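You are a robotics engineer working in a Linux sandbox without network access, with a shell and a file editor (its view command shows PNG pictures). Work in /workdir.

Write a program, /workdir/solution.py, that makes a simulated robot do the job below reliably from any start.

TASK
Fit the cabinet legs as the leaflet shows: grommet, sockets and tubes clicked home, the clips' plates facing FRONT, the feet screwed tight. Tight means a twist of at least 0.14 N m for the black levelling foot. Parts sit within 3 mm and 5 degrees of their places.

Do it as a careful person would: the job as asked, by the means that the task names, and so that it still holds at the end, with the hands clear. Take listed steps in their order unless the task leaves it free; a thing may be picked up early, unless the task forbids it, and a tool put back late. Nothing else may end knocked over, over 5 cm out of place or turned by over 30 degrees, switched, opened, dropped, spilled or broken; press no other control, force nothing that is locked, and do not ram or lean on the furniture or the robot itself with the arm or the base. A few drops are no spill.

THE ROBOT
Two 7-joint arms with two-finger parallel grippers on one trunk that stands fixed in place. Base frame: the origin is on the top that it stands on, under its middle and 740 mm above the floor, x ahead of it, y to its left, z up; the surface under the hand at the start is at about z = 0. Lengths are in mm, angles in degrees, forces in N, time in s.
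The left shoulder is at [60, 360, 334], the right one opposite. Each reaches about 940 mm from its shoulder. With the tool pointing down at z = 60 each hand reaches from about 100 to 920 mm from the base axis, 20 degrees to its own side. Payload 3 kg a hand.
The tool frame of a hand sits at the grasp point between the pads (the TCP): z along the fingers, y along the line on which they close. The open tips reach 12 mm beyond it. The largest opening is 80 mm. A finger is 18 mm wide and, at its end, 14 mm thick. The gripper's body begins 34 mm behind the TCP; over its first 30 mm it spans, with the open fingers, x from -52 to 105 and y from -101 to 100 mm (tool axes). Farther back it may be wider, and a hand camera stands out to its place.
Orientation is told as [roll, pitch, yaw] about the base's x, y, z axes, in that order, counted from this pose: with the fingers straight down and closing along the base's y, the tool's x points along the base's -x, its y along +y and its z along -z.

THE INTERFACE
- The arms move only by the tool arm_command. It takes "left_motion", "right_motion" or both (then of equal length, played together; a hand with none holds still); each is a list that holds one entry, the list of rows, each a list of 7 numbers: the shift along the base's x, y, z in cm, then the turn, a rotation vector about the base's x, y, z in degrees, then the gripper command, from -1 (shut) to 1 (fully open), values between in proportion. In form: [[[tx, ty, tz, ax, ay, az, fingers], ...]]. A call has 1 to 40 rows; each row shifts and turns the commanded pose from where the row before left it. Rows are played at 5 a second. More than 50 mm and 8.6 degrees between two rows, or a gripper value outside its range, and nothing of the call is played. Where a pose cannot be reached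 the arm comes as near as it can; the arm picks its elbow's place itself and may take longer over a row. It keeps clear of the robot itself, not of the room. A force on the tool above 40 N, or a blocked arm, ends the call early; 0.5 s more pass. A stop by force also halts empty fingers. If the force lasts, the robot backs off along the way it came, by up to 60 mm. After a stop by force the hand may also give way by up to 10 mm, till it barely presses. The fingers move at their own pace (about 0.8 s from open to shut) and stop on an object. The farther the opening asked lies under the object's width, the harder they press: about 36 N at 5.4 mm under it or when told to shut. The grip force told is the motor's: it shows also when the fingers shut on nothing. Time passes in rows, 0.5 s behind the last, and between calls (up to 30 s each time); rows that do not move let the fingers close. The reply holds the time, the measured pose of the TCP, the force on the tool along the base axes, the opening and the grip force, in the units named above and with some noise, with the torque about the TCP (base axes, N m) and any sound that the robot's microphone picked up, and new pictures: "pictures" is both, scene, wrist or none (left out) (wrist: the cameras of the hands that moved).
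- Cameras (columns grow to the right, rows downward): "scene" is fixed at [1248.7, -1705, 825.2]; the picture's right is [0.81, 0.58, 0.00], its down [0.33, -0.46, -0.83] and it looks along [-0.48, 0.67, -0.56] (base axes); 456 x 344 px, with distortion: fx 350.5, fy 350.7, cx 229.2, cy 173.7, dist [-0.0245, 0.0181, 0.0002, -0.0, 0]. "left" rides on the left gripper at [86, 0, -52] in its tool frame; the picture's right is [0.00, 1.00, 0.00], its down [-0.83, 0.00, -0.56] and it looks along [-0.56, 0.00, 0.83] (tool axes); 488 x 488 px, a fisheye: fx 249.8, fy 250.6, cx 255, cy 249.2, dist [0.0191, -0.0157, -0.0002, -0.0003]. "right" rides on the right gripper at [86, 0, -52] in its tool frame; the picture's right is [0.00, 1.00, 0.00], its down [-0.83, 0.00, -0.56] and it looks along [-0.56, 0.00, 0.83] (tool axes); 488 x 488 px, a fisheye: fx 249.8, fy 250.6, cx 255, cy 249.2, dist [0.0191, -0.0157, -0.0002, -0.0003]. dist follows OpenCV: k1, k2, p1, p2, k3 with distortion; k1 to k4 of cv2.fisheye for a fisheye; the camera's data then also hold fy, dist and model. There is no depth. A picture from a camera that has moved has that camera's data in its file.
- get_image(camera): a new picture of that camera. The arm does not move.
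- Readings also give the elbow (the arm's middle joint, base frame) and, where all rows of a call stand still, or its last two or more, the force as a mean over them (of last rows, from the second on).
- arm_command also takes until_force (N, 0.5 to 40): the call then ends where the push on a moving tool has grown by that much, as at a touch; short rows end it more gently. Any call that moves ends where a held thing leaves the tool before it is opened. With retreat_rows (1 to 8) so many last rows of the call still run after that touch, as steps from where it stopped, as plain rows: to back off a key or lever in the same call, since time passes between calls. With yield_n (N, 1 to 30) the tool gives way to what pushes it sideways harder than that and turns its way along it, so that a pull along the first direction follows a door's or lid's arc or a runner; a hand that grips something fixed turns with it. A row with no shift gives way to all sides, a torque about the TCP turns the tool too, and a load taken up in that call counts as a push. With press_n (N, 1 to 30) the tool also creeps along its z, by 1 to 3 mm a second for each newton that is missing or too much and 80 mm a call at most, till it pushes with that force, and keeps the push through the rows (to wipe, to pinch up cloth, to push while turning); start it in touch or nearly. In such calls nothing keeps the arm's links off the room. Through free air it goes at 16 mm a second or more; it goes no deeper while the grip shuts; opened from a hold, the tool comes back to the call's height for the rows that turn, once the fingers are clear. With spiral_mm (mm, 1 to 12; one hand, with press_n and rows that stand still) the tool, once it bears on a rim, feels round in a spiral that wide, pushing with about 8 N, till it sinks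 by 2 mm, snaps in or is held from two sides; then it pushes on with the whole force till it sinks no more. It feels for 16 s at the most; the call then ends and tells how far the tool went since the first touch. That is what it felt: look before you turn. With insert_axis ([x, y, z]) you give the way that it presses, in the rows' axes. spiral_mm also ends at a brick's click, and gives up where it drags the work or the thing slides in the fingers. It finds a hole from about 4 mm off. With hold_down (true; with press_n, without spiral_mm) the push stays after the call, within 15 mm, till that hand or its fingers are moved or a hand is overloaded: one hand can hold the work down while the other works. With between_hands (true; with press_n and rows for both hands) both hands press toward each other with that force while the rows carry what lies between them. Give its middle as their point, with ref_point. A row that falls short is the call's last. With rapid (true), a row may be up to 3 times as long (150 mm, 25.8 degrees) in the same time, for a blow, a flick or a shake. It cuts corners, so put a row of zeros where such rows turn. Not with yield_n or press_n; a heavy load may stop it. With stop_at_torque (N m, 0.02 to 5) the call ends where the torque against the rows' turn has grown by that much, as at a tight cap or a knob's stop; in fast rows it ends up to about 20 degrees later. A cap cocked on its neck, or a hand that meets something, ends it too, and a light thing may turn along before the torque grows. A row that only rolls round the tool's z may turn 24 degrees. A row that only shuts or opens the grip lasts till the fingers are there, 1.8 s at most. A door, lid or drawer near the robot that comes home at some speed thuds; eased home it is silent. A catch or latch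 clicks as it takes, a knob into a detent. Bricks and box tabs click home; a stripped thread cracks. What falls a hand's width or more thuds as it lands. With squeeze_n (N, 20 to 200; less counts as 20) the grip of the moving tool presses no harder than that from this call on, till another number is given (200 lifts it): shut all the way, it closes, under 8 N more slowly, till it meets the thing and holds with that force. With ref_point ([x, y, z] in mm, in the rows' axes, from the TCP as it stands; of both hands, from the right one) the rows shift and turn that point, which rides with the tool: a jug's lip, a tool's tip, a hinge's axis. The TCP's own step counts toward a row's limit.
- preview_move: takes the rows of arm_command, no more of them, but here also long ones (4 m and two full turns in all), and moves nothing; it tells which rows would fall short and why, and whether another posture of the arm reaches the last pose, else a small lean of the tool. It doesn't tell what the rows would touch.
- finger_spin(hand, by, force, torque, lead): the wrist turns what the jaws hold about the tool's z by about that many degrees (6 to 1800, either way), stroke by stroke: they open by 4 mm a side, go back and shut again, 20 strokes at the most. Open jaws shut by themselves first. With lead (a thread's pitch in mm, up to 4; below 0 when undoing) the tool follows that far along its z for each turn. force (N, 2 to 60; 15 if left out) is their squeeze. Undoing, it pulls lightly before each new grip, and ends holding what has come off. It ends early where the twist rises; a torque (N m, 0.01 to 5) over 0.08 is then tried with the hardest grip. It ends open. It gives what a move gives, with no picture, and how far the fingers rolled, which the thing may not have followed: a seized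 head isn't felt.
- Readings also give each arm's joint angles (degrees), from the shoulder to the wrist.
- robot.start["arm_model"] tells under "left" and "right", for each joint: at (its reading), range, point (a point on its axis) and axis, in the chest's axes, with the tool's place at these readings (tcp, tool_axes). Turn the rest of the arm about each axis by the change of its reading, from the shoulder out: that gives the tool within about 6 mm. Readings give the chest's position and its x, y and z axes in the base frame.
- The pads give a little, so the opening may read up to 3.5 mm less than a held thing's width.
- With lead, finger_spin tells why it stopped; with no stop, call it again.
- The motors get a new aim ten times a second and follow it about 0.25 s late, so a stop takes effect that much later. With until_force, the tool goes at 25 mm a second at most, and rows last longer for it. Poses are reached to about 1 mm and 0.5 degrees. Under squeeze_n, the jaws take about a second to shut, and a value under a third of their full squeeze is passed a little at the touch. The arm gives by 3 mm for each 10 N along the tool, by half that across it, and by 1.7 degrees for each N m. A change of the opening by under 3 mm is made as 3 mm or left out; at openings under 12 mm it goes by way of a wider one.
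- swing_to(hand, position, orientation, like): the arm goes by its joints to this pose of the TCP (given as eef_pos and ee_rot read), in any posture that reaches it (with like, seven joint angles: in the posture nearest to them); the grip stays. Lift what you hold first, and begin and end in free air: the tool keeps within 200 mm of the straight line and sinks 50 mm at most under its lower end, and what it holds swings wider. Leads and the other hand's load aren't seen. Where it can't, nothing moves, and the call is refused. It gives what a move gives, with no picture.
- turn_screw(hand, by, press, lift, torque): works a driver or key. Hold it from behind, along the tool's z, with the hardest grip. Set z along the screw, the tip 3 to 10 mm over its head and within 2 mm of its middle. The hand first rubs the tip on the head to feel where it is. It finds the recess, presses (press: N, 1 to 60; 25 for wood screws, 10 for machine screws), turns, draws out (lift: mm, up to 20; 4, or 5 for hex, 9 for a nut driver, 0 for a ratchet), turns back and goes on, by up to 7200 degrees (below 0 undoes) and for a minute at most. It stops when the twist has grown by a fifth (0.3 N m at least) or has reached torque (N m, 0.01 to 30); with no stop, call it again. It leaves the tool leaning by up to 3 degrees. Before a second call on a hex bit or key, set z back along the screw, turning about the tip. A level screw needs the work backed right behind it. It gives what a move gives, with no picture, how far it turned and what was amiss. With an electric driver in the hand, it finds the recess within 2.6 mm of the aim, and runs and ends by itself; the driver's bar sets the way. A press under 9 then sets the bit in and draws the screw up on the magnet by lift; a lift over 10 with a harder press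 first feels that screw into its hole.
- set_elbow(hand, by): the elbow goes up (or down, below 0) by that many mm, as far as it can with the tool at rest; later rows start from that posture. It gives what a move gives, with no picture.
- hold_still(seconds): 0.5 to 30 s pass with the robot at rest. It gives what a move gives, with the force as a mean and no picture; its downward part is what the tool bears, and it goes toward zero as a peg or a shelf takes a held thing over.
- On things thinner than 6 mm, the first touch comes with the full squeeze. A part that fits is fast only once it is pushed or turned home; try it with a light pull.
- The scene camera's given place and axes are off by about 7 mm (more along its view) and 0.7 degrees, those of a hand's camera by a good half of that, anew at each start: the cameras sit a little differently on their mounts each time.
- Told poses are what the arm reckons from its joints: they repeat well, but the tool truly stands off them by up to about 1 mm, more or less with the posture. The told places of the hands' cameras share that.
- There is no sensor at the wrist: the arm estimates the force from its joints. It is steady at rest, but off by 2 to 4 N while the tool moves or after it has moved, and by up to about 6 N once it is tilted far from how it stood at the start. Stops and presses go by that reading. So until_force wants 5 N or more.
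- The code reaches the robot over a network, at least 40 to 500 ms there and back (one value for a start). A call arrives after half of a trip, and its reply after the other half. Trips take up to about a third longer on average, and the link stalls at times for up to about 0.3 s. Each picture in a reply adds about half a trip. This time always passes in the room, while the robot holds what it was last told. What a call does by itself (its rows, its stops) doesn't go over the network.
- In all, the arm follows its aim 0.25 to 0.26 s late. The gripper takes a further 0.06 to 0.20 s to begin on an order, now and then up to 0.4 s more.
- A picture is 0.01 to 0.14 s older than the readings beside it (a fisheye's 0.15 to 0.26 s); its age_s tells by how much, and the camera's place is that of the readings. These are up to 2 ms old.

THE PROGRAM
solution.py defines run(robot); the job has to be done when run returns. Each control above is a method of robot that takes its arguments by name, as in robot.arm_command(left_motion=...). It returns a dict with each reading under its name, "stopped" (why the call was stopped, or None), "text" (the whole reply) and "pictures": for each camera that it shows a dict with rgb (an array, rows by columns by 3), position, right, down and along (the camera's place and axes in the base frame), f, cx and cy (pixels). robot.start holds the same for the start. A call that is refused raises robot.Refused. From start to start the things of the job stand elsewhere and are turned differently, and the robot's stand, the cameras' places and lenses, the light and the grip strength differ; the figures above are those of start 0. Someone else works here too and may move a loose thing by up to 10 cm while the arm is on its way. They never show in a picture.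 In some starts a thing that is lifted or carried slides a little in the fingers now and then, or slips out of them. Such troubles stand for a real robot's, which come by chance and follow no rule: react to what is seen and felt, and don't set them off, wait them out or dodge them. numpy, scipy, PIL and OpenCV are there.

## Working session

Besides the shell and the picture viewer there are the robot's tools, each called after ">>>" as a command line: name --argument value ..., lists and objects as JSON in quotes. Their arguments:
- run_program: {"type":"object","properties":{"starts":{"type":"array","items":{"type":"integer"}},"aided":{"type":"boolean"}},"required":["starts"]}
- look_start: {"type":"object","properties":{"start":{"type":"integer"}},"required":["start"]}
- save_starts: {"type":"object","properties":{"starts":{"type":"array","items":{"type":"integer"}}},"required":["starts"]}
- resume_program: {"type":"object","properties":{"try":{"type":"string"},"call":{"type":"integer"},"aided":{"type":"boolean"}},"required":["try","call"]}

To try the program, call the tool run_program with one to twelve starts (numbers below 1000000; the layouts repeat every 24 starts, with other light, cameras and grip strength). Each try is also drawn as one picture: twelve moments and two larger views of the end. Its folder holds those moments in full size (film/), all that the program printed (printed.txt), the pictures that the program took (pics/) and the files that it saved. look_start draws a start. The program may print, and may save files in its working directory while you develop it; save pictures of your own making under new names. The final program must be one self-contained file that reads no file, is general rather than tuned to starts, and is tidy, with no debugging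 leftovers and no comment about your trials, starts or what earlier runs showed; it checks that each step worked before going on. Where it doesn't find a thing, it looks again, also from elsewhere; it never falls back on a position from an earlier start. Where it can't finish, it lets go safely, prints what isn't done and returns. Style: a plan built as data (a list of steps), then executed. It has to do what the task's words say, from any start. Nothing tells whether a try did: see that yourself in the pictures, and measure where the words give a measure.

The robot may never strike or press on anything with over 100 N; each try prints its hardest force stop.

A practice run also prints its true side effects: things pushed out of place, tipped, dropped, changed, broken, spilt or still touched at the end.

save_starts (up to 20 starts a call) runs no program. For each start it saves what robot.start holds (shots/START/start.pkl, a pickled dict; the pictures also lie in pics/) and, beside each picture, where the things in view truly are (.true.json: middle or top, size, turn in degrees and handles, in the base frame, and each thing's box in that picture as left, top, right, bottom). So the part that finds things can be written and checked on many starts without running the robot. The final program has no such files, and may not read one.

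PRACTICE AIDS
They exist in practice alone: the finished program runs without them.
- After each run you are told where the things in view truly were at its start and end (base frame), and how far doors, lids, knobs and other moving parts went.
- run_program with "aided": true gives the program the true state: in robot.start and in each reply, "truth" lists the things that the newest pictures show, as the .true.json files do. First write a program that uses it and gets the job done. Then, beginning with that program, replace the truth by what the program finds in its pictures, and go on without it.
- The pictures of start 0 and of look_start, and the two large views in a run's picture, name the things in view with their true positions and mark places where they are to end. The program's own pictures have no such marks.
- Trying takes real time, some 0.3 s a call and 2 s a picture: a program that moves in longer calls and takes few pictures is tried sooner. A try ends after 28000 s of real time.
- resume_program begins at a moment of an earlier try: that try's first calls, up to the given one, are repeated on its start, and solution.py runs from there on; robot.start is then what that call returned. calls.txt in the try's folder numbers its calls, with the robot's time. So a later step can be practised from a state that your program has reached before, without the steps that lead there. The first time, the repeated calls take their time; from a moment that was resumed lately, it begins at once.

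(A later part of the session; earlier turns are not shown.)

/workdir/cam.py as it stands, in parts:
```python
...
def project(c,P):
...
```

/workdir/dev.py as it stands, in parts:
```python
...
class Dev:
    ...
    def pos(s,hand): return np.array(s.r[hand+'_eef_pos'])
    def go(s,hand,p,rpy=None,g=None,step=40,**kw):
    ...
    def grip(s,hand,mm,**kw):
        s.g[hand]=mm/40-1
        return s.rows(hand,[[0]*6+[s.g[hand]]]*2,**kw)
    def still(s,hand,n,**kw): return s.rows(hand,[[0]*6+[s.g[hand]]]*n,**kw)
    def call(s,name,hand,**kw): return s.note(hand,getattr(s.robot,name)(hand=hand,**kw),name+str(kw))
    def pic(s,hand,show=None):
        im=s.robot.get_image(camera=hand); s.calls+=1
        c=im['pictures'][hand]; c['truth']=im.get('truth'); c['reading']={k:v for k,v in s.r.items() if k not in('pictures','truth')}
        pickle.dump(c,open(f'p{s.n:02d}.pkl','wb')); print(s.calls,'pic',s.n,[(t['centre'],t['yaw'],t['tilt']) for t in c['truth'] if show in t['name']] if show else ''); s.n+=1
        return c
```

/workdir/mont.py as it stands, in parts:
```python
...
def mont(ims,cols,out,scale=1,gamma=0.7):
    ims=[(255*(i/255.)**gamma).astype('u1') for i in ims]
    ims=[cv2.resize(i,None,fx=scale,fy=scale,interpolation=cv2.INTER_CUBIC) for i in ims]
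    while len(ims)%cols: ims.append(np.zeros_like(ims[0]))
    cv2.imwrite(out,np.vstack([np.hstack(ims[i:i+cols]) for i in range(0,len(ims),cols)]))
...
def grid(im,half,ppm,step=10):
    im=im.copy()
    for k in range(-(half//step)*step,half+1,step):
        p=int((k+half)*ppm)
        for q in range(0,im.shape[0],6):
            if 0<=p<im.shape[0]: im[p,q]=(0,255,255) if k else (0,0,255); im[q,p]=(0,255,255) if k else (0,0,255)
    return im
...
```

View /workdir/v/a.png

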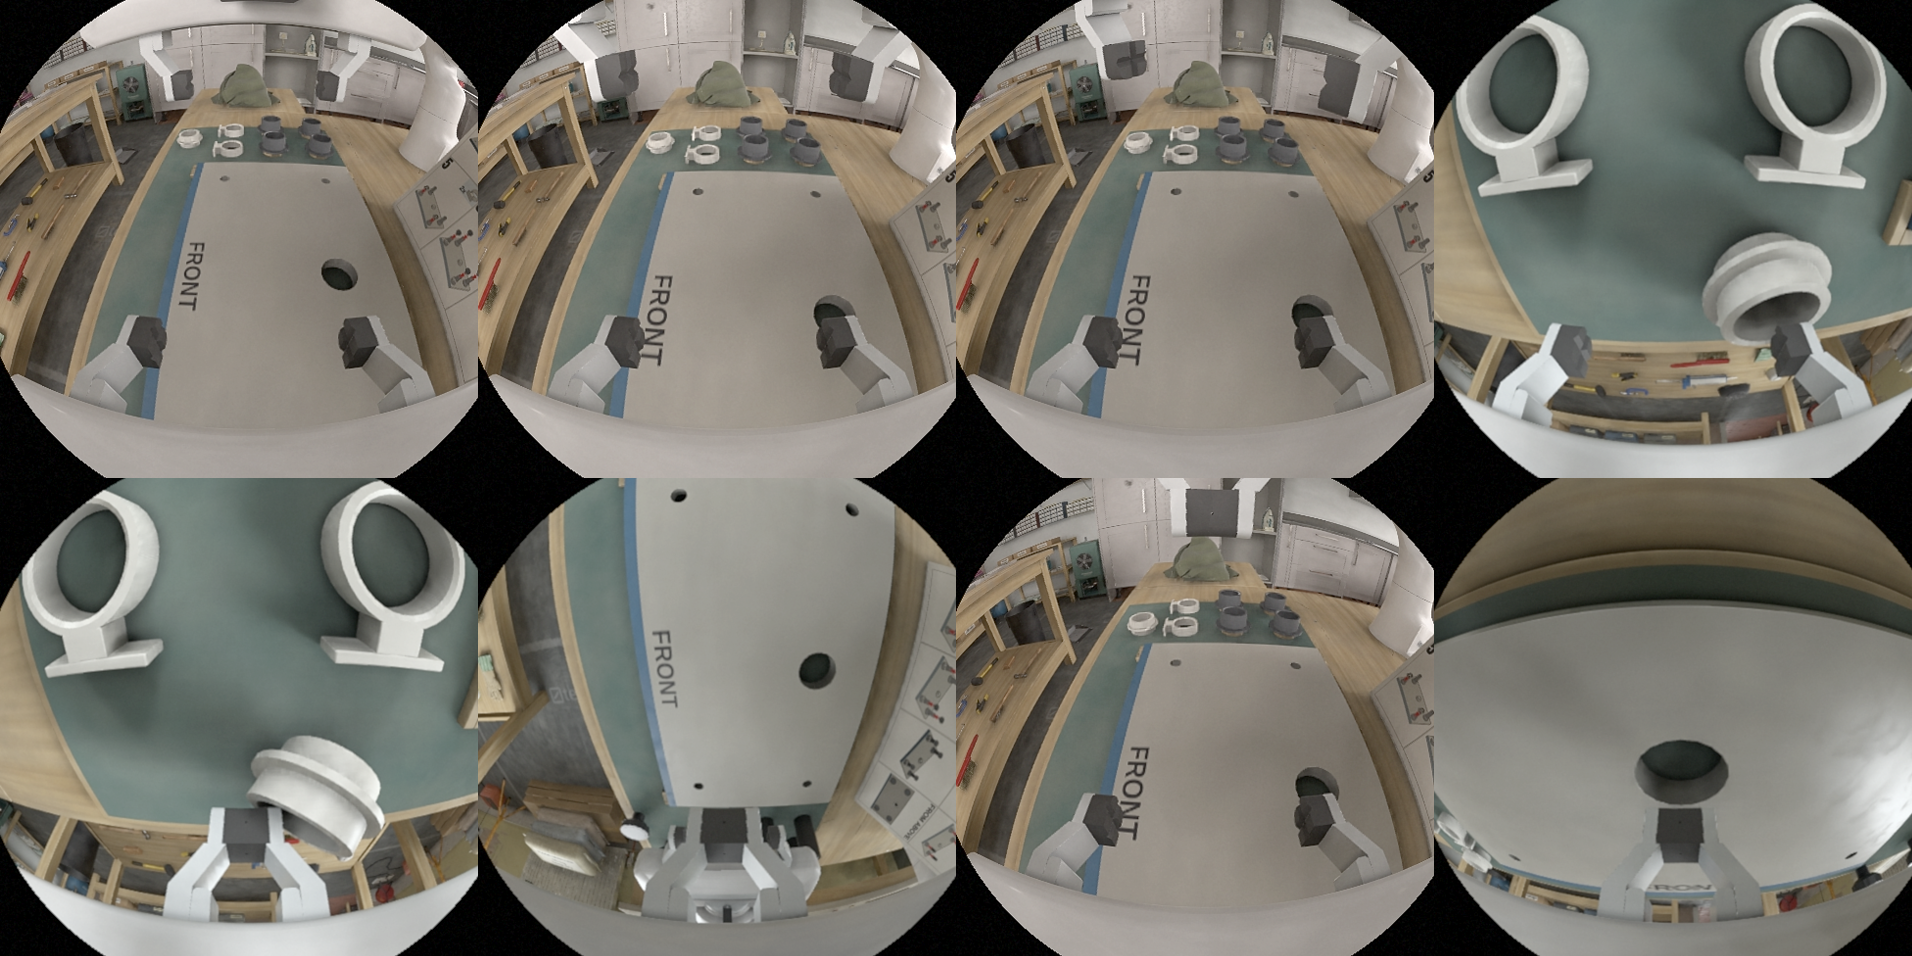

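```bash
cd /workdir; cat >> dev.py <<'E'
    def near(s,c,name,p):
        T=[t for t in c['truth'] if name in t['name']]
        return min(T,key=lambda t:np.linalg.norm(np.array(t['centre'][:2])-p[:2]))
    def pick(s,hand,name,p,zhover,z,yaw=0,off=(0,0)):
        p=np.array(p,float)
        s.go(hand,[*p[:2],zhover+60],[0,0,yaw],g=1)
        for i in range(3):
            s.go(hand,[*p[:2],zhover],[0,0,yaw])
            t=s.near(s.pic(hand,name),name,p); q=np.array(t['centre'][:2])
            ok=np.linalg.norm(q-p[:2])<1.5; p=q
            if ok: break
        s.go(hand,[*(p+off),z],[0,0,yaw],step=5,until_force=6)
        assert not s.r['stopped']
        s.grip(hand,0)
        assert s.r[hand+'_finger_gap']>10
        s.pic(hand,name)
        return p
E
cat > solution.py <<'E'
import sys; sys.path.insert(0,'/workdir')
from dev import *
def run(robot):
    d=Dev(robot)
    y0=10
    R,L='right','left'
    d.go(R,[520,-100,220],[0,0,0])
    d.go(L,[500,250,200],[0,0,90])
    d.go(L,[520,130,150],[0,75,90])
    p=d.pick(R,'grom',[655,y0-350],65,38)
    d.go(R,[*p,120],[0,0,0])
    d.go(R,[520,0,220],[0,0,90]); d.pic(R,'grom')
    d.go(L,[520,70,110],[0,75,90]); d.pic(L,'grom')
    d.go(L,[520,250,200],[0,75,90])
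    d.go(R,[422,y0,90],[0,0,0])
    d.go(R,[422,y0,60],[0,0,0]); d.pic(R,'grom')
    d.go(R,[422,y0,40],[0,0,0],step=3,until_force=6); d.pic(R,'grom')
    d.still(R,10,press_n=25,spiral_mm=5); d.pic(R,'grom')
    d.still(R,10,press_n=28)
    d.go(R,d.pos(R)+[0,0,3],step=1,until_force=6)
    d.grip(R,70)
    d.go(R,[422,y0,90],[0,0,0]); d.pic(R,'grom')
    # socket
    p=d.pick(R,'sock',[475,y0-305],75,42)
    d.go(R,[*p,120],[0,0,0])
    d.go(R,[520,0,220],[0,0,90]); d.pic(R,'sock')
    d.go(L,[520,70,100],[0,75,90]); d.pic(L,'sock')
    d.go(L,[520,250,200],[0,75,90])
    d.go(R,[562,y0-181,110],[0,0,0])
    d.go(R,[562,y0-181,68],[0,0,0]); d.pic(R,'sock')
    d.go(R,[562,y0-181,40],[0,0,0],step=3,until_force=6); d.pic(R,'sock')
    d.still(R,10,press_n=25,spiral_mm=5); d.pic(R,'sock')
    d.still(R,10,press_n=28)
    d.go(R,d.pos(R)+[0,0,3],step=1,until_force=6)
    d.grip(R,70)
    d.go(R,[562,y0-181,110],[0,0,0]); d.pic(R,'sock')
E
```

```text
(no output)
```

>>> run_program --starts '[2]' --aided true

```text
start 2: the program ran to its end; ended at 95 s after 51 calls; force stops 0; side effects: none; picture: runs/008_start2/film.png
truly, at the start (base frame, mm): white plinth clip middle [566.0, -295.0, 17.0], turned 90.0 degrees; white plinth clip middle [566.0, -390.0, 17.0], turned 90.0 degrees; grey leg socket middle [380.0, -295.0, 29.0], turned 90.0 degrees; black leg tube middle [375.0, 315.0, 53.0], turned 90.0 degrees; black levelling foot middle [528.0, 322.0, 30.0], turned -124.0 degrees; grey leg socket middle [380.0, -390.0, 29.0], turned 90.0 degrees; black leg tube middle [375.0, 400.0, 53.0], turned 90.0 degrees; black levelling foot middle [434.0, 481.0, 20.0], turned -176.0 degrees; grey leg socket middle [475.0, -295.0, 29.0],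 turned 90.0 degrees; black leg tube middle [450.0, 315.0, 53.0], turned 90.0 degrees; black levelling foot middle [690.0, 302.0, 30.0], turned 58.0 degrees; grey leg socket middle [475.0, -390.0, 29.0], turned 90.0 degrees; black leg tube middle [450.0, 400.0, 53.0], turned 90.0 degrees; black levelling foot middle [645.0, 403.0, 30.0], turned 90.0 degrees; white waste grommet middle [655.0, -340.0, 22.0], turned 90.0 degrees; cabinet bottom panel middle [480.0, 10.0, 18.0], turned 90.0 degrees
truly, at the end (base frame, mm): white plinth clip middle [566.0, -295.0, 17.0], turned 90.0 degrees; white plinth clip middle [566.0, -390.0, 17.0], turned 90.0 degrees; grey leg socket middle [380.0, -295.0, 29.0], turned 90.0 degrees; black levelling foot middle [528.0, 322.0, 30.0], turned -124.0 degrees; grey leg socket middle [380.0, -390.0, 29.0], turned 90.0 degrees; black leg tube middle [375.0, 400.0, 53.0], turned 90.0 degrees; black levelling foot middle [434.0, 481.0, 20.0], turned -176.0 degrees; grey leg socket middle [562.0, -170.0, 37.0], turned 90.0 degrees; black leg tube middle [450.0, 315.0, 53.0], turned 90.0 degrees; black levelling foot middle [690.0, 302.0, 30.0], turned 58.0 degrees; grey leg socket middle [475.0, -390.0, 29.0], turned 90.0 degrees; black leg tube middle [450.0, 400.0, 53.0], turned 90.0 degrees; black levelling foot middle [645.0, 403.0, 30.0], turned 90.0 degrees; white waste grommet middle [420.0, 10.0, 28.0], turned 90.0 degrees; joinery job board middle [515.0, 10.0, 10.0], turned 90.0 degrees; cabinet bottom panel middle [480.0, 10.0, 18.0], turned 90.0 degrees
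0.0, 208.0], -180.0, 1), ([475.0, -390.0, 29.0], 90.0, 0)]
37 go 70.1 l [519.8, 70.0, 99.9] [-0.3, 75.1, 90.0] F [1.7, -1.2, 2.8] M [0.68, -0.02, -0.09] gap 79.9 0.0 q [-25, 40, 41, 129, 85, 50, 20]  
38 pic 11 [([380.0, -295.0, 29.0], 90.0, 0), ([380.0, -390.0, 29.0], 90.0, 0), ([521.0, 0.0, 208.0], -180.0, 1), ([475.0, -390.0, 29.0], 90.0, 0)]
39 go 73.2 l [519.4, 249.8, 199.6] [-0.1, 74.8, 89.6] F [3.1, -3.5, 2.0] M [0.54, -0.02, -0.38] gap 79.9 0.0 q [-44, 18, 36, 136, 68, 73, 32]  
40 go 77.2 r [561.1, -170.4, 109.5] [0.1, 0.0, 0.3] F [-0.5, 0.9, 1.0] M [-0.12, 0.1, -0.02] gap 45.0 37.2 q [23, 19, -2, 130, 2, 31, 19]  
41 go 79.0 r [561.9, -170.7, 67.4] [0.0, 0.1, -0.1] F [0.0, 0.5, 0.3] M [0.04, 0.06, 0.13] gap 45.0 36.4 q [25, 25, -4, 129, 4, 26, 18]  
42 pic 12 [([380.0, -295.0, 29.0], 90.0, 0), ([380.0, -390.0, 29.0], 90.0, 0), ([562.0, -171.0, 56.0], 90.0, 1), ([475.0, -390.0, 29.0], 90.0, 0)]
43 go 81.5 r [562.0, -169.6, 56.7] [0.2, 0.2, -0.1] F [-1.9, 2.6, 0.9] M [0.09, 0.03, 0.03] gap 45.0 37.0 q [24, 27, -3, 129, 4, 25, 18] the force on the tool changed by as much as was asked 
44 pic 13 [([380.0, -295.0, 29.0], 90.0, 0), ([380.0, -390.0, 29.0], 90.0, 0), ([562.0, -170.0, 45.0], 90.0, 1), ([475.0, -390.0, 29.0], 90.0, 0)]
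45 rows {'press_n': 25, 'spiral_mm': 5} 86.9 r [560.9, -169.3, 49.4] [-1.3, -0.6, -0.3] F [-1.6, 2.1, 0.6] M [-0.16, 0.11, 0.14] gap 45.0 36.9 q [26, 28, -5, 129, 2, 23, 20] it sank and bears again, or is held from two sides ['the right tool went since the first touch: [-0.9, 0.4, -5.8]', 'heard: snap']
46 pic 14 [([380.0, -295.0, 29.0], 90.0, 0), ([380.0, -390.0, 29.0], 90.0, 0), ([562.0, -170.0, 37.0], 90.0, 2), ([475.0, -390.0, 29.0], 90.0, 0)]
47 rows {'press_n': 28} 90.2 r [562.3, -169.6, 48.6] [-0.8, -0.8, -0.2] F [-12.1, -4.3, 26.3] M [0.02, 0.2, 0.09] gap 45.0 37.0 q [26, 28, -4, 129, 2, 23, 20]  
48 go 91.3 r [561.8, -169.9, 48.5] [-0.8, -0.8, -0.2] F [-2.7, 0.2, 0.9] M [-0.17, -0.02, 0.12] gap 45.0 36.2 q [26, 28, -4, 129, 3, 23, 20] the force on the tool changed by as much as was asked 
49 rows {} 92.9 r [562.0, -169.6, 48.9] [-0.8, -0.8, -0.2] F [1.5, 1.5, -1.3] M [-0.2, 0.14, 0.05] gap 69.8 0.0 q [26, 28, -4, 129, 2, 23, 20]  
50 go 94.8 r [561.9, -170.4, 110.1] [0.0, -0.3, -0.2] F [-0.5, 0.4, 1.1] M [-0.18, -0.07, -0.08] gap 69.8 0.0 q [25, 19, -4, 130, 3, 30, 19]  
51 pic 15 [([380.0, -295.0, 29.0], 90.0, 0), ([380.0, -390.0, 29.0], 90.0, 0), ([562.0, -170.0, 37.0], 90.0, 1), ([475.0, -390.0, 29.0], 90.0, 0)]
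```

```bash
cd /workdir; cat $(ls -d runs/* | tail -1)/printed.txt | cut -c1-300
```

```text
1 go 2.1 r [520.4, -100.4, 220.1] [0.0, -0.1, 0.0] F [-1.1, 1.0, 0.3] M [-0.06, 0.0, 0.06] gap 79.9 0.1 q [24, 5, 5, 130, -1, 45, 30]  
2 go 6.1 l [499.7, 249.9, 199.1] [-0.1, -0.1, 89.7] F [0.7, 0.0, -0.1] M [-0.05, 0.08, 0.0] gap 79.9 0.1 q [-28, -5, 43, 145, 6, 39, 100]  
3 go 9.7 l [520.0, 131.0, 150.5] [1.3, 74.9, 91.1] F [2.5, -2.2, 2.2] M [0.58, 0.2, -0.18] gap 79.9 0.1 q [-34, 28, 42, 134, 79, 58, 27]  
4 go 12.8 r [654.6, -340.6, 125.1] [0.0, 0.0, 0.0] F [-1.3, -0.7, -1.2] M [0.03, -0.03, -0.02] gap 79.9 0.0 q [6, 25, -4, 118, 3, 38, 0]  
5 go 14.6 r [654.9, -339.9, 64.2] [0.0, 0.0, 0.0] F [0.3, 0.4, 0.4] M [0.0, 0.13, 0.07] gap 79.9 0.0 q [5, 32, -3, 117, 3, 31, 0]  
6 pic 0 [([655.0, -340.0, 22.0], 90.0, 0)]
7 go 17.1 r [655.3, -340.0, 38.3] [0.0, 0.0, 0.0] F [0.9, 1.5, 0.3] M [-0.15, 0.08, 0.01] gap 79.9 0.0 q [5, 36, -3, 116, 4, 29, 0]  
8 rows {} 19.4 r [655.3, -340.0, 38.5] [0.0, 0.0, 0.0] F [0.9, 1.4, 0.3] M [-0.15, 0.08, 0.02] gap 43.9 37.1 q [5, 36, -3, 116, 4, 29, 0]  
9 pic 1 [([655.0, -340.0, 22.0], 90.0, 0)]
10 go 21.9 r [655.0, -340.1, 119.5] [0.0, 0.0, 0.0] F [-1.3, 0.8, -1.1] M [-0.19, -0.13, -0.09] gap 43.9 37.1 q [6, 26, -4, 118, 2, 37, 0]  
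11 go 26.0 r [518.8, -0.3, 219.3] [0.1, 0.0, 89.9] F [-0.2, 0.3, 0.9] M [-0.13, -0.09, -0.02] gap 43.9 36.7 q [18, 14, 20, 118, -7, 48, -47]  
12 pic 2 [([519.0, 0.0, 203.0], 180.0, 0)]
13 go 28.3 l [519.2, 69.6, 109.2] [-0.1, 75.3, 89.8] F [3.4, -1.4, 0.9] M [0.35, 0.22, -0.51] gap 79.9 0.0 q [-26, 38, 42, 130, 85, 50, 21]  
14 pic 3 [([519.0, 0.0, 203.0], 180.0, 0)]
15 go 31.4 l [520.5, 250.2, 201.0] [-0.3, 75.1, 90.0] F [2.0, -2.0, 2.9] M [0.45, -0.08, -0.28] gap 79.9 0.1 q [-45, 18, 37, 136, 68, 73, 32]  
16 go 35.4 r [421.5, 9.4, 90.6] [0.0, 0.1, 0.1] F [2.0, -0.2, 1.8] M [-0.02, 0.23, 0.09] gap 43.9 36.4 q [37, 20, 8, 134, -6, 27, 50]  
17 go 37.0 r [422.0, 10.2, 60.8] [0.0, 0.0, 0.1] F [0.5, 1.4, -0.4] M [-0.1, 0.1, 0.18] gap 43.9 37.1 q [38, 24, 7, 133, -7, 23, 51]  
18 pic 4 [([422.0, 10.0, 44.0], 90.0, 0)]
19 go 39.0 r [421.4, 9.8, 55.4] [-0.1, 0.2, 0.1] F [-4.6, -0.9, 2.1] M [-0.06, -0.02, 0.14] gap 43.9 36.3 q [38, 25, 7, 133, -7, 23, 51] the force on the tool changed by as much as was asked 
20 pic 5 [([421.0, 10.0, 39.0], 90.0, 1)]
21 rows {'press_n': 25, 'spiral_mm': 5} 42.5 r [420.4, 10.1, 44.3] [0.1, -0.3, 0.1] F [-2.5, 1.8, 2.0] M [-0.27, -0.01, 0.21] gap 43.9 36.7 q [39, 26, 6, 133, -8, 21, 51] it sank and bears again, or is held from two sides ['the right tool went since the first touch: [-0.8, -0.4, -10.5]', 'heard: sna
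22 pic 6 [([420.0, 10.0, 28.0], 90.0, 0)]
23 rows {'press_n': 28} 45.8 r [421.1, 10.1, 42.5] [0.1, -0.4, 0.1] F [-9.1, -6.9, 29.1] M [-0.42, 0.13, 0.11] gap 44.3 37.2 q [39, 27, 6, 133, -8, 20, 52]  
24 go 47.0 r [421.1, 10.0, 42.6] [0.1, -0.3, 0.1] F [-0.9, 1.2, 1.6] M [-0.29, -0.01, 0.1] gap 44.3 37.3 q [39, 27, 6, 133, -8, 21, 52] the force on the tool changed by as much as was asked 
25 rows {} 48.6 r [421.1, 10.0, 42.5] [0.1, -0.3, 0.1] F [-0.9, 0.8, 0.6] M [-0.23, 0.0, 0.13] gap 70.2 0.1 q [39, 27, 6, 133, -8, 21, 52]  
26 go 50.5 r [421.1, 10.4, 89.9] [-0.1, -0.1, 0.1] F [-0.7, -0.6, 0.6] M [-0.02, 0.18, -0.23] gap 70.2 0.0 q [38, 20, 8, 134, -6, 27, 50]  
27 pic 7 [([420.0, 10.0, 28.0], 90.0, 0)]
28 go 54.0 r [474.7, -295.1, 135.7] [0.1, -0.1, -0.2] F [-0.4, 2.1, 0.4] M [-0.24, 0.11, -0.11] gap 79.9 0.1 q [13, 1, -4, 153, 0, 26, 9]  
29 go 55.8 r [475.5, -295.3, 74.8] [0.1, 0.1, 0.3] F [-1.4, 1.0, 0.4] M [-0.28, -0.12, 0.04] gap 79.9 0.1 q [12, 12, -3, 152, 2, 17, 7]  
30 pic 8 [([380.0, -295.0, 29.0], 90.0, 0), ([380.0, -390.0, 29.0], 90.0, 0), ([475.0, -295.0, 29.0], 90.0, 0), ([475.0, -390.0, 29.0], 90.0, 0)]
31 go 58.5 r [474.7, -295.6, 40.9] [0.1, 0.2, -0.2] F [-1.5, 1.1, 3.2] M [-0.18, -0.15, 0.08] gap 79.9 0.1 q [11, 18, -2, 151, 4, 12, 6]  
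32 rows {} 60.6 r [474.8, -295.5, 41.2] [0.1, 0.2, -0.2] F [-1.4, 0.8, 3.6] M [-0.14, -0.14, 0.07] gap 45.0 36.6 q [11, 18, -2, 151, 4, 12, 6]  
33 pic 9 [([380.0, -295.0, 29.0], 90.0, 0), ([380.0, -390.0, 29.0], 90.0, 0), ([475.0, -296.0, 29.0], 90.0, 1), ([475.0, -390.0, 29.0], 90.0, 0)]
34 go 62.9 r [474.6, -294.4, 120.5] [-0.3, -0.1, -0.2] F [-0.6, 0.2, -1.2] M [-0.05, -0.03, -0.11] gap 45.0 36.8 q [13, 3, -4, 153, 0, 24, 10]  
35 go 67.0 r [520.9, -0.2, 220.1] [0.0, 0.0, 90.1] F [-0.4, -0.6, 0.2] M [-0.06, -0.1, 0.03] gap 45.0 36.3 q [24, 14, 15, 118, -5, 48, -49]  
36 pic 10 [([380.0, -295.0, 29.0], 90.0, 0), ([380.0, -390.0, 29.0], 90.0, 0), ([521.0, 0.0, 208.0], -180.0, 1), ([475.0, -390.0, 29.0], 90.0, 0)]
37 go 70.1 l [519.8, 70.0, 99.9] [-0.3, 75.1, 90.0] F [1.7, -1.2, 2.8] M [0.68, -0.02, -0.09] gap 79.9 0.0 q [-25, 40, 41, 129, 85, 50, 20]  
38 pic 11 [([380.0, -295.0, 29.0], 90.0, 0), ([380.0, -390.0, 29.0], 90.0, 0), ([521.0, 0.0, 208.0], -180.0, 1), ([475.0, -390.0, 29.0], 90.0, 0)]
39 go 73.2 l [519.4, 249.8, 199.6] [-0.1, 74.8, 89.6] F [3.1, -3.5, 2.0] M [0.54, -0.02, -0.38] gap 79.9 0.0 q [-44, 18, 36, 136, 68, 73, 32]  
40 go 77.2 r [561.1, -170.4, 109.5] [0.1, 0.0, 0.3] F [-0.5, 0.9, 1.0] M [-0.12, 0.1, -0.02] gap 45.0 37.2 q [23, 19, -2, 130, 2, 31, 19]  
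41 go 79.0 r [561.9, -170.7, 67.4] [0.0, 0.1, -0.1] F [0.0, 0.5, 0.3] M [0.04, 0.06, 0.13] gap 45.0 36.4 q [25, 25, -4, 129, 4, 26, 18]  
42 pic 12 [([380.0, -295.0, 29.0], 90.0, 0), ([380.0, -390.0, 29.0], 90.0, 0), ([562.0, -171.0, 56.0], 90.0, 1), ([475.0, -390.0, 29.0], 90.0, 0)]
43 go 81.5 r [562.0, -169.6, 56.7] [0.2, 0.2, -0.1] F [-1.9, 2.6, 0.9] M [0.09, 0.03, 0.03] gap 45.0 37.0 q [24, 27, -3, 129, 4, 25, 18] the force on the tool changed by as much as was asked 
44 pic 13 [([380.0, -295.0, 29.0], 90.0, 0), ([380.0, -390.0, 29.0], 90.0, 0), ([562.0, -170.0, 45.0], 90.0, 1), ([475.0, -390.0, 29.0], 90.0, 0)]
45 rows {'press_n': 25, 'spiral_mm': 5} 86.9 r [560.9, -169.3, 49.4] [-1.3, -0.6, -0.3] F [-1.6, 2.1, 0.6] M [-0.16, 0.11, 0.14] gap 45.0 36.9 q [26, 28, -5, 129, 2, 23, 20] it sank and bears again, or is held from two sides ['the right tool went since the first touch: [-0.9, 0.4, -5.8]', 'heard: sn
46 pic 14 [([380.0, -295.0, 29.0], 90.0, 0), ([380.0, -390.0, 29.0], 90.0, 0), ([562.0, -170.0, 37.0], 90.0, 2), ([475.0, -390.0, 29.0], 90.0, 0)]
47 rows {'press_n': 28} 90.2 r [562.3, -169.6, 48.6] [-0.8, -0.8, -0.2] F [-12.1, -4.3, 26.3] M [0.02, 0.2, 0.09] gap 45.0 37.0 q [26, 28, -4, 129, 2, 23, 20]  
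48 go 91.3 r [561.8, -169.9, 48.5] [-0.8, -0.8, -0.2] F [-2.7, 0.2, 0.9] M [-0.17, -0.02, 0.12] gap 45.0 36.2 q [26, 28, -4, 129, 3, 23, 20] the force on the tool changed by as much as was asked 
49 rows {} 92.9 r [562.0, -169.6, 48.9] [-0.8, -0.8, -0.2] F [1.5, 1.5, -1.3] M [-0.2, 0.14, 0.05] gap 69.8 0.0 q [26, 28, -4, 129, 2, 23, 20]  
50 go 94.8 r [561.9, -170.4, 110.1] [0.0, -0.3, -0.2] F [-0.5, 0.4, 1.1] M [-0.18, -0.07, -0.08] gap 69.8 0.0 q [25, 19, -4, 130, 3, 30, 19]  
51 pic 15 [([380.0, -295.0, 29.0], 90.0, 0), ([380.0, -390.0, 29.0], 90.0, 0), ([562.0, -170.0, 37.0], 90.0, 1), ([475.0, -390.0, 29.0], 90.0, 0)]
```

```bash
cd /workdir; cat >> mont.py <<'E'
def side(c,p,half=40,ppm=6):
    p=np.array(p,float); n=p-c['position']; n[2]=0; n/=np.linalg.norm(n); r=np.cross(n,[0,0,1.])
    g=(np.arange(int(2*half*ppm))+.5)/ppm-half
    X,Y=np.meshgrid(g,g)
    m=project(c,p+X[...,None]*r-Y[...,None]*np.array([0,0,1.])).astype('f4')
    return cv2.remap(np.ascontiguousarray(c['rgb'][:,:,::-1]),m[...,0],m[...,1],cv2.INTER_CUBIC)
E
python3 - <<'E'
from mont import *
r='008_start2'
print(L(r,3)['position'],L(r,11)['position'])
a=[grid(side(L(r,3),[519,0,203]),40,6),grid(side(L(r,11),[521,0,208]),40,6),grid(side(L('007_start2',6),[520+34,20,220],20,12),20,12,5),grid(side(L('007_start2',6),[520-34,-20,220],20,12),20,12,5)]
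a+=[L(r,i)['rgb'][4:484,4:484,::-1] for i in (4,7,12,15)]
mont(a,4,'v/a.png',1,0.7)
E
```

```text
[519.2  98.2 207.3] [519.3  98.4 197.9]
```

View /workdir/v/a.png

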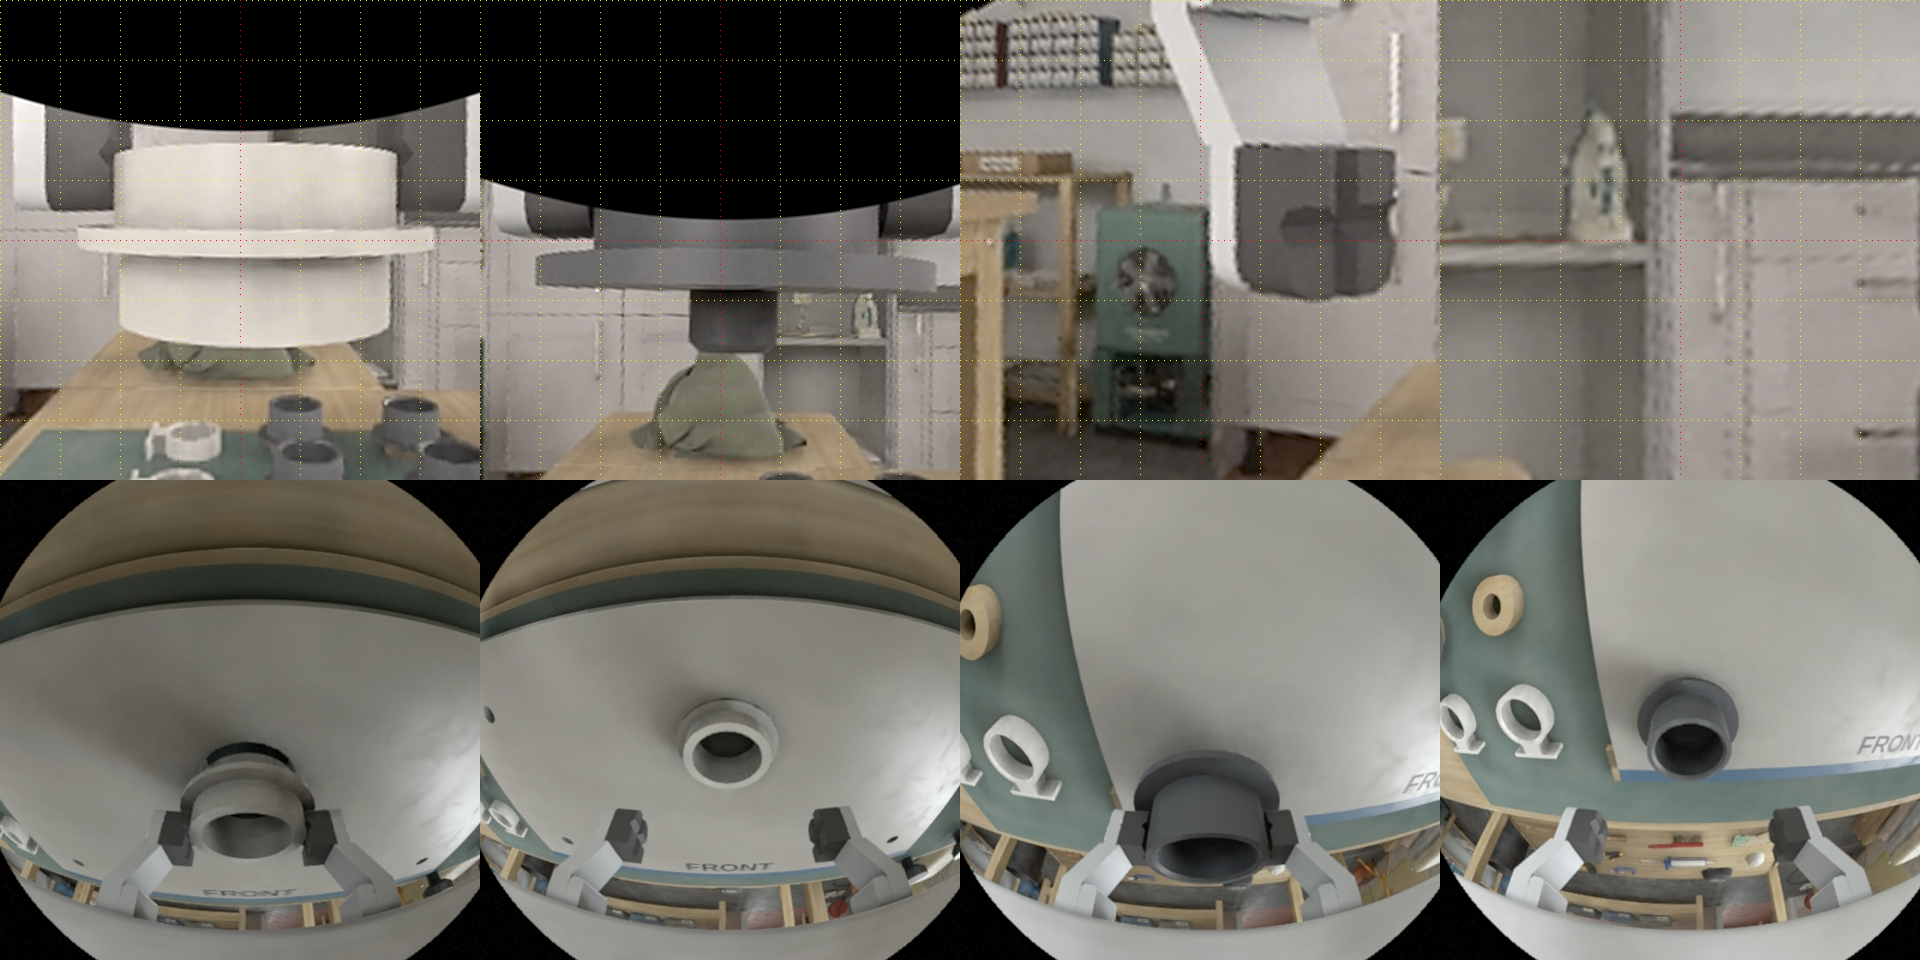

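```bash
cd /workdir; sed -i "s/if show in t\['name'\]\] if show/if show in t['name'] and np.linalg.norm(np.array(t['centre'][:2])-s.pos(hand)[:2])<70] if show/" dev.py; cat > solution.py <<'E'
import sys; sys.path.insert(0,'/workdir')
from dev import *
def run(robot):
    d=Dev(robot)
    y0=10
    R,L='right','left'
    H=[562,y0-180]
    d.go(R,[500,-450,250],[0,0,0],g=1)
    d.go(L,[500,300,250],[0,0,0])
    p=d.pick(L,'tube',[450,y0+305],120,85)
    d.go(L,[*p,180],[0,0,0])
    d.go(L,[*H,170],[0,0,0]); d.go(L,[*H,140],[0,0,0]); d.pic(L,'tube')
    d.go(L,[*H,105],[0,0,0],step=3,until_force=6); d.pic(L,'tube')
    d.still(L,10,press_n=25,spiral_mm=5); d.pic(L,'tube')
    d.grip(L,70)
    d.go(L,[*H,200],[0,0,0]); d.pic(L,'tube')
    d.go(L,[500,300,250],[0,0,0])
    p=d.pick(R,'clip',[566,y0-305],60,27,off=(-6,0))
    d.go(R,[*p,160],[0,0,0])
    d.go(R,[*H,150],[0,0,0]); d.pic(R,'clip')
    d.go(R,[*H,74],[0,0,0],step=3,until_force=6); d.pic(R,'clip')
    d.go(R,d.pos(R)+[0,0,2],[0,0,0])
    d.grip(R,52);  d.pic(R,'clip')
    d.go(R,[*H,170],[0,0,0]); d.pic(R,'clip')
    d.go(R,[500,-450,250],[0,0,0],g=1)
    p=d.pick(L,'foot',[528,322],75,44)
    d.go(L,[*p,190],[0,0,0])
    d.go(L,[*H,190],[0,0,0]); d.go(L,[*H,165],[0,0,0]); d.pic(L,'foot')
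    d.go(L,[*H,130],[0,0,0],step=3,until_force=6); d.pic(L,'foot')
    d.still(L,10,press_n=8,spiral_mm=4); d.pic(L,'foot')
    d.call('finger_spin',L,by=360,lead=3,torque=0.2); d.pic(L,'foot')
E
```

```text
(no output)
```

>>> resume_program --try "008_start2" --call 51 --aided true

```text
start 2: the program ran to its end; ended at 238 s after 53 calls; force stops 0; side effects: none; picture: runs/009_start2/film.png
truly, at the start (base frame, mm): white plinth clip middle [566.0, -295.0, 17.0], turned 90.0 degrees; white plinth clip middle [566.0, -390.0, 17.0], turned 90.0 degrees; grey leg socket middle [380.0, -295.0, 29.0], turned 90.0 degrees; black leg tube middle [375.0, 315.0, 53.0], turned 90.0 degrees; black levelling foot middle [528.0, 322.0, 30.0], turned -124.0 degrees; grey leg socket middle [380.0, -390.0, 29.0], turned 90.0 degrees; black leg tube middle [375.0, 400.0, 53.0], turned 90.0 degrees; black levelling foot middle [434.0, 481.0, 20.0], turned -176.0 degrees; grey leg socket middle [475.0, -295.0, 29.0], turned 90.0 degrees; black leg tube middle [450.0, 315.0, 53.0], turned 90.0 degrees; black levelling foot middle [690.0, 302.0, 30.0], turned 58.0 degrees; grey leg socket middle [475.0, -390.0, 29.0], turned 90.0 degrees; black leg tube middle [450.0, 400.0, 53.0], turned 90.0 degrees; black levelling foot middle [645.0, 403.0, 30.0], turned 90.0 degrees; white waste grommet middle [655.0, -340.0, 22.0], turned 90.0 degrees; cabinet bottom panel middle [480.0, 10.0, 18.0], turned 90.0 degrees
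truly, at the end (base frame, mm): white plinth clip middle [567.0, -170.0, 63.0], turned 89.0 degrees; white plinth clip middle [566.0, -390.0, 17.0], turned 90.0 degrees; grey leg socket middle [380.0, -295.0, 29.0], turned 90.0 degrees; black leg tube middle [375.0, 315.0, 53.0], turned 90.0 degrees; black levelling foot middle [561.0, -170.0, 129.0], turned -121.0 degrees; grey leg socket middle [380.0, -390.0, 29.0], turned 90.0 degrees; black leg tube middle [375.0, 400.0, 53.0], turned 90.0 degrees; black levelling foot middle [434.0, 481.0, 20.0], turned -176.0 degrees; grey leg socket middle [561.0, -170.0, 36.0], turned 91.0 degrees; black leg tube middle [561.0, -170.0, 76.0], turned -99.0 degrees; black levelling foot middle [690.0, 302.0, 30.0], turned 58.0 degrees; grey leg socket middle [475.0, -390.0, 29.0], turned 90.0 degrees; black leg tube middle [450.0, 400.0, 53.0], turned 90.0 degrees; black levelling foot middle [645.0, 403.0, 30.0], turned 90.0 degrees; white waste grommet middle [420.0, 10.0, 28.0], turned 90.0 degrees; joinery job board middle [515.0, 10.0, 10.0], turned 90.0 degrees
, 19, -3, 130, 2, 31, 20]  
33 rows {} 173.1 r [562.0, -170.8, 110.9] [-0.2, 0.3, -0.2] F [0.4, 0.6, -1.9] M [-0.24, 0.06, -0.09] gap 51.8 0.0 q [24, 19, -3, 130, 2, 31, 20]  
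34 pic 10 [([568.0, -171.0, 63.0], 90.0, 1)]
35 go 175.4 r [562.2, -170.1, 170.0] [0.1, -0.1, -0.2] F [-2.0, 2.1, 0.8] M [-0.28, -0.12, -0.1] gap 51.8 0.1 q [24, 12, -3, 130, 1, 38, 20]  
36 pic 11 [([568.0, -171.0, 63.0], 90.0, 1)]
37 go 179.0 r [500.3, -449.8, 250.0] [0.0, 0.1, 0.3] F [0.5, 2.2, 0.7] M [-0.3, 0.27, 0.0] gap 79.6 0.1 q [6, -11, -18, 143, -4, 47, -8]  
38 go 181.0 l [528.0, 322.0, 135.1] [-0.1, 0.0, -0.2] F [0.4, -1.7, 2.1] M [0.11, 0.12, 0.03] gap 79.9 0.0 q [-34, 9, 37, 143, -11, 30, 12]  
39 go 182.8 l [527.5, 321.7, 74.7] [0.0, 0.2, 0.4] F [0.5, -0.4, 2.0] M [0.14, -0.08, -0.02] gap 79.9 0.1 q [-28, 20, 28, 142, -24, 23, 23]  
40 pic 12 [([528.0, 322.0, 30.0], -124.0, 0)]
41 go 185.5 l [528.0, 322.2, 43.9] [0.0, 0.1, -0.1] F [0.0, -0.7, 2.0] M [0.29, -0.03, 0.09] gap 79.9 0.2 q [-25, 25, 25, 140, -31, 20, 27]  
42 rows {} 187.7 l [528.0, 322.4, 44.2] [0.2, -0.2, -0.1] F [0.2, -1.3, 1.7] M [0.39, -0.04, 0.11] gap 52.9 36.7 q [-25, 25, 24, 140, -32, 20, 28]  
43 pic 13 [([528.0, 322.0, 30.0], -124.0, 0)]
44 go 190.4 l [528.3, 321.4, 190.2] [-0.1, -0.1, -0.1] F [0.2, -0.3, -1.1] M [0.28, -0.04, -0.08] gap 52.9 36.6 q [-36, 0, 41, 142, 0, 38, 4]  
45 go 194.4 l [562.4, -170.3, 189.4] [0.1, 0.1, 0.0] F [0.2, 0.3, 0.2] M [0.21, -0.05, 0.21] gap 52.9 37.1 q [20, 48, 38, 78, -30, 64, 61]  
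46 go 196.0 l [562.4, -169.7, 165.4] [0.1, 0.1, 0.0] F [-0.3, 0.0, 0.6] M [0.37, -0.01, 0.33] gap 52.9 37.1 q [20, 49, 37, 79, -31, 62, 62]  
47 pic 14 [([562.0, -170.0, 151.0], -124.0, 0)]
48 go 199.1 l [562.6, -169.8, 145.1] [0.0, 0.1, 0.0] F [-0.5, -0.9, 1.5] M [0.16, 0.08, 0.16] gap 52.9 37.2 q [20, 51, 37, 79, -33, 61, 63] the force on the tool changed by as much as was asked 
49 pic 15 [([562.0, -170.0, 131.0], -124.0, 0)]
50 rows {'press_n': 8, 'spiral_mm': 4} 217.0 l [562.5, -170.3, 144.3] [-0.4, -0.8, 0.2] F [2.3, -1.1, 7.4] M [0.43, -0.45, 0.15] gap 52.9 37.6 q [21, 50, 35, 80, -32, 59, 63]  ['the left tool went since the first touch: [-0.6, -0.2, -0.6]']
51 pic 16 [([562.0, -170.0, 130.0], -123.0, 0)]
52 finger_spin{'by': 360, 'lead': 3, 'torque': 0.2} 236.9 l [560.5, -169.6, 142.5] [0.1, 0.6, -179.8] F [0.6, 0.6, 1.3] M [0.12, 0.08, -0.06] gap 67.0 0.0 q [15, 54, 45, 80, -41, 62, -113]  ['fingers rolled: 360.0', 'strokes: 3']
53 pic 17 [([561.0, -170.0, 129.0], -121.0, 0)]
```

```bash
cd /workdir; cat $(ls -d runs/* | tail -1)/printed.txt | cut -c1-330 | head -32
```

```text
1 go 98.3 r [500.0, -450.5, 249.7] [0.2, 0.2, 0.3] F [-1.0, 1.1, 0.3] M [-0.18, 0.0, -0.08] gap 79.9 0.0 q [7, -11, -18, 143, -4, 47, -9]  
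2 go 102.9 l [498.8, 299.8, 250.1] [0.0, -0.1, 0.0] F [-0.7, -0.9, 0.3] M [0.22, -0.11, -0.05] gap 79.9 0.1 q [-32, -15, 40, 144, 13, 48, -2]  
3 go 104.9 l [450.3, 314.9, 179.9] [0.0, -0.1, 0.1] F [0.0, -1.4, 0.9] M [0.25, 0.0, 0.15] gap 79.9 0.0 q [-33, -14, 42, 156, 16, 35, -5]  
4 go 106.7 l [450.3, 315.2, 119.5] [0.0, -0.1, 0.0] F [-0.5, -0.7, 2.1] M [0.09, -0.17, 0.15] gap 79.9 0.0 q [-38, 0, 45, 158, 0, 22, 6]  
5 pic 0 [([450.0, 315.0, 53.0], 90.0, 0)]
6 go 109.4 l [449.9, 314.3, 85.0] [0.0, 0.0, 0.0] F [0.5, 0.2, 0.5] M [0.07, -0.2, 0.22] gap 79.9 0.0 q [-35, 9, 38, 157, -19, 17, 20]  
7 rows {} 111.8 l [450.2, 314.9, 85.2] [-0.4, 0.3, 0.0] F [0.7, -0.2, 0.4] M [0.0, -0.24, 0.15] gap 36.0 36.9 q [-36, 9, 38, 157, -17, 17, 19]  
8 pic 1 [([450.0, 315.0, 53.0], 90.0, 1)]
9 go 114.3 l [450.1, 314.8, 180.3] [0.3, 0.2, 0.0] F [-0.4, 0.4, 0.3] M [0.02, -0.08, -0.07] gap 36.0 36.8 q [-35, -14, 45, 156, 17, 36, -6]  
10 go 118.3 l [562.4, -169.7, 168.7] [0.2, -0.1, -0.3] F [-0.1, -0.4, 0.5] M [-0.02, -0.04, 0.02] gap 36.0 36.9 q [18, 51, 41, 78, -35, 64, 63]  
11 go 119.9 l [562.2, -170.4, 140.8] [0.1, -0.2, 0.2] F [0.6, -1.0, 1.4] M [0.27, 0.16, 0.25] gap 36.0 36.6 q [19, 53, 39, 79, -35, 61, 64]  
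12 pic 2 [([561.0, -170.0, 109.0], 90.0, 1)]
13 go 123.9 l [562.0, -171.0, 109.0] [-0.3, 0.3, 0.2] F [0.4, -0.8, 2.6] M [0.22, 0.21, 0.48] gap 36.0 36.9 q [19, 56, 39, 78, -37, 59, 65] the force on the tool changed by as much as was asked 
14 pic 3 [([561.0, -171.0, 77.0], 90.0, 1)]
15 rows {'press_n': 25, 'spiral_mm': 5} 141.8 l [566.4, -170.2, 108.4] [-0.1, -0.3, 0.3] F [1.1, 0.7, 5.0] M [0.06, -0.17, 0.03] gap 36.0 37.2 q [20, 55, 37, 78, -36, 58, 64]  ['the left tool went since the first touch: [4.1, 0.7, -0.5]']
16 pic 4 [([563.0, -171.0, 77.0], 91.0, 3)]
17 rows {} 144.3 l [566.5, -170.1, 108.5] [-0.1, -0.3, 0.3] F [-0.3, 0.0, 0.9] M [0.03, -0.05, 0.07] gap 69.8 0.1 q [20, 55, 37, 78, -36, 58, 64]  
18 go 146.3 l [559.9, -169.8, 197.2] [-0.1, 0.3, -0.2] F [-0.7, -1.6, 0.2] M [0.2, -0.14, -0.19] gap 69.8 0.0 q [18, 48, 40, 78, -31, 65, 62]  
19 pic 5 [([562.0, -170.0, 77.0], 91.0, 1)]
20 go 150.7 l [500.4, 300.1, 249.7] [-0.1, 0.3, -0.1] F [-0.5, -1.0, 0.1] M [0.25, -0.29, 0.09] gap 69.8 0.0 q [-32, -14, 39, 144, 12, 48, -2]  
21 go 153.3 r [566.0, -295.4, 119.6] [0.2, 0.2, 0.3] F [-1.5, 1.2, 2.1] M [-0.26, -0.11, 0.19] gap 79.9 0.1 q [16, 15, -8, 135, 5, 30, 4]  
22 go 155.1 r [566.0, -295.4, 60.4] [-0.2, -0.1, -0.2] F [0.7, 1.5, -1.2] M [-0.33, 0.02, 0.02] gap 79.9 0.0 q [15, 24, -7, 134, 7, 22, 3]  
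23 pic 6 [([566.0, -295.0, 17.0], 90.0, 0)]
24 go 157.8 r [560.2, -294.1, 26.9] [-0.2, -0.2, -0.2] F [0.3, 1.5, 1.7] M [-0.23, 0.09, 0.11] gap 79.9 0.1 q [14, 28, -5, 134, 8, 18, 2]  
25 rows {} 160.2 r [559.7, -294.5, 27.3] [-0.2, -0.2, -0.2] F [-0.6, 1.5, 1.7] M [-0.25, 0.01, -0.01] gap 44.6 37.0 q [14, 28, -5, 134, 8, 18, 2]  
26 pic 7 [([566.0, -294.0, 17.0], 90.0, 0)]
27 go 162.9 r [565.7, -294.3, 159.0] [0.2, -0.1, -0.1] F [0.0, 0.0, 0.9] M [-0.03, 0.01, -0.03] gap 44.6 36.6 q [16, 10, -8, 136, 3, 35, 5]  
28 go 165.1 r [561.8, -170.9, 149.9] [0.1, -0.1, 0.3] F [0.5, 1.5, 0.0] M [-0.27, 0.0, -0.01] gap 44.6 36.7 q [24, 14, -3, 130, 2, 36, 19]  
29 pic 8 [([569.0, -171.0, 140.0], 90.0, 0)]
30 go 169.6 r [562.0, -170.7, 108.8] [0.1, -0.1, 0.3] F [-0.2, 1.5, -0.3] M [-0.29, 0.05, -0.02] gap 44.6 36.9 q [24, 19, -3, 130, 2, 30, 19] the force on the tool changed by as much as was asked 
31 pic 9 [([569.0, -171.0, 99.0], 90.0, 0)]
32 go 171.7 r [562.1, -170.8, 111.0] [-0.2, 0.3, -0.2] F [0.4, 0.5, -2.1] M [-0.23, 0.06, -0.09] gap 44.6 36.7 q [24, 19, -3, 130, 2, 31, 20]  
```

```bash
cd /workdir; ls runs; grep -n "heard\|snap" runs/009_start2/printed.txt | cut -c1-200; python3 mont.py 009_start2 4 0.98 2 5 8 9 11 14 16 17
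```

```text
002_start1
004_start0
005_start0
006_start1
007_start2
008_start2
009_start2
```

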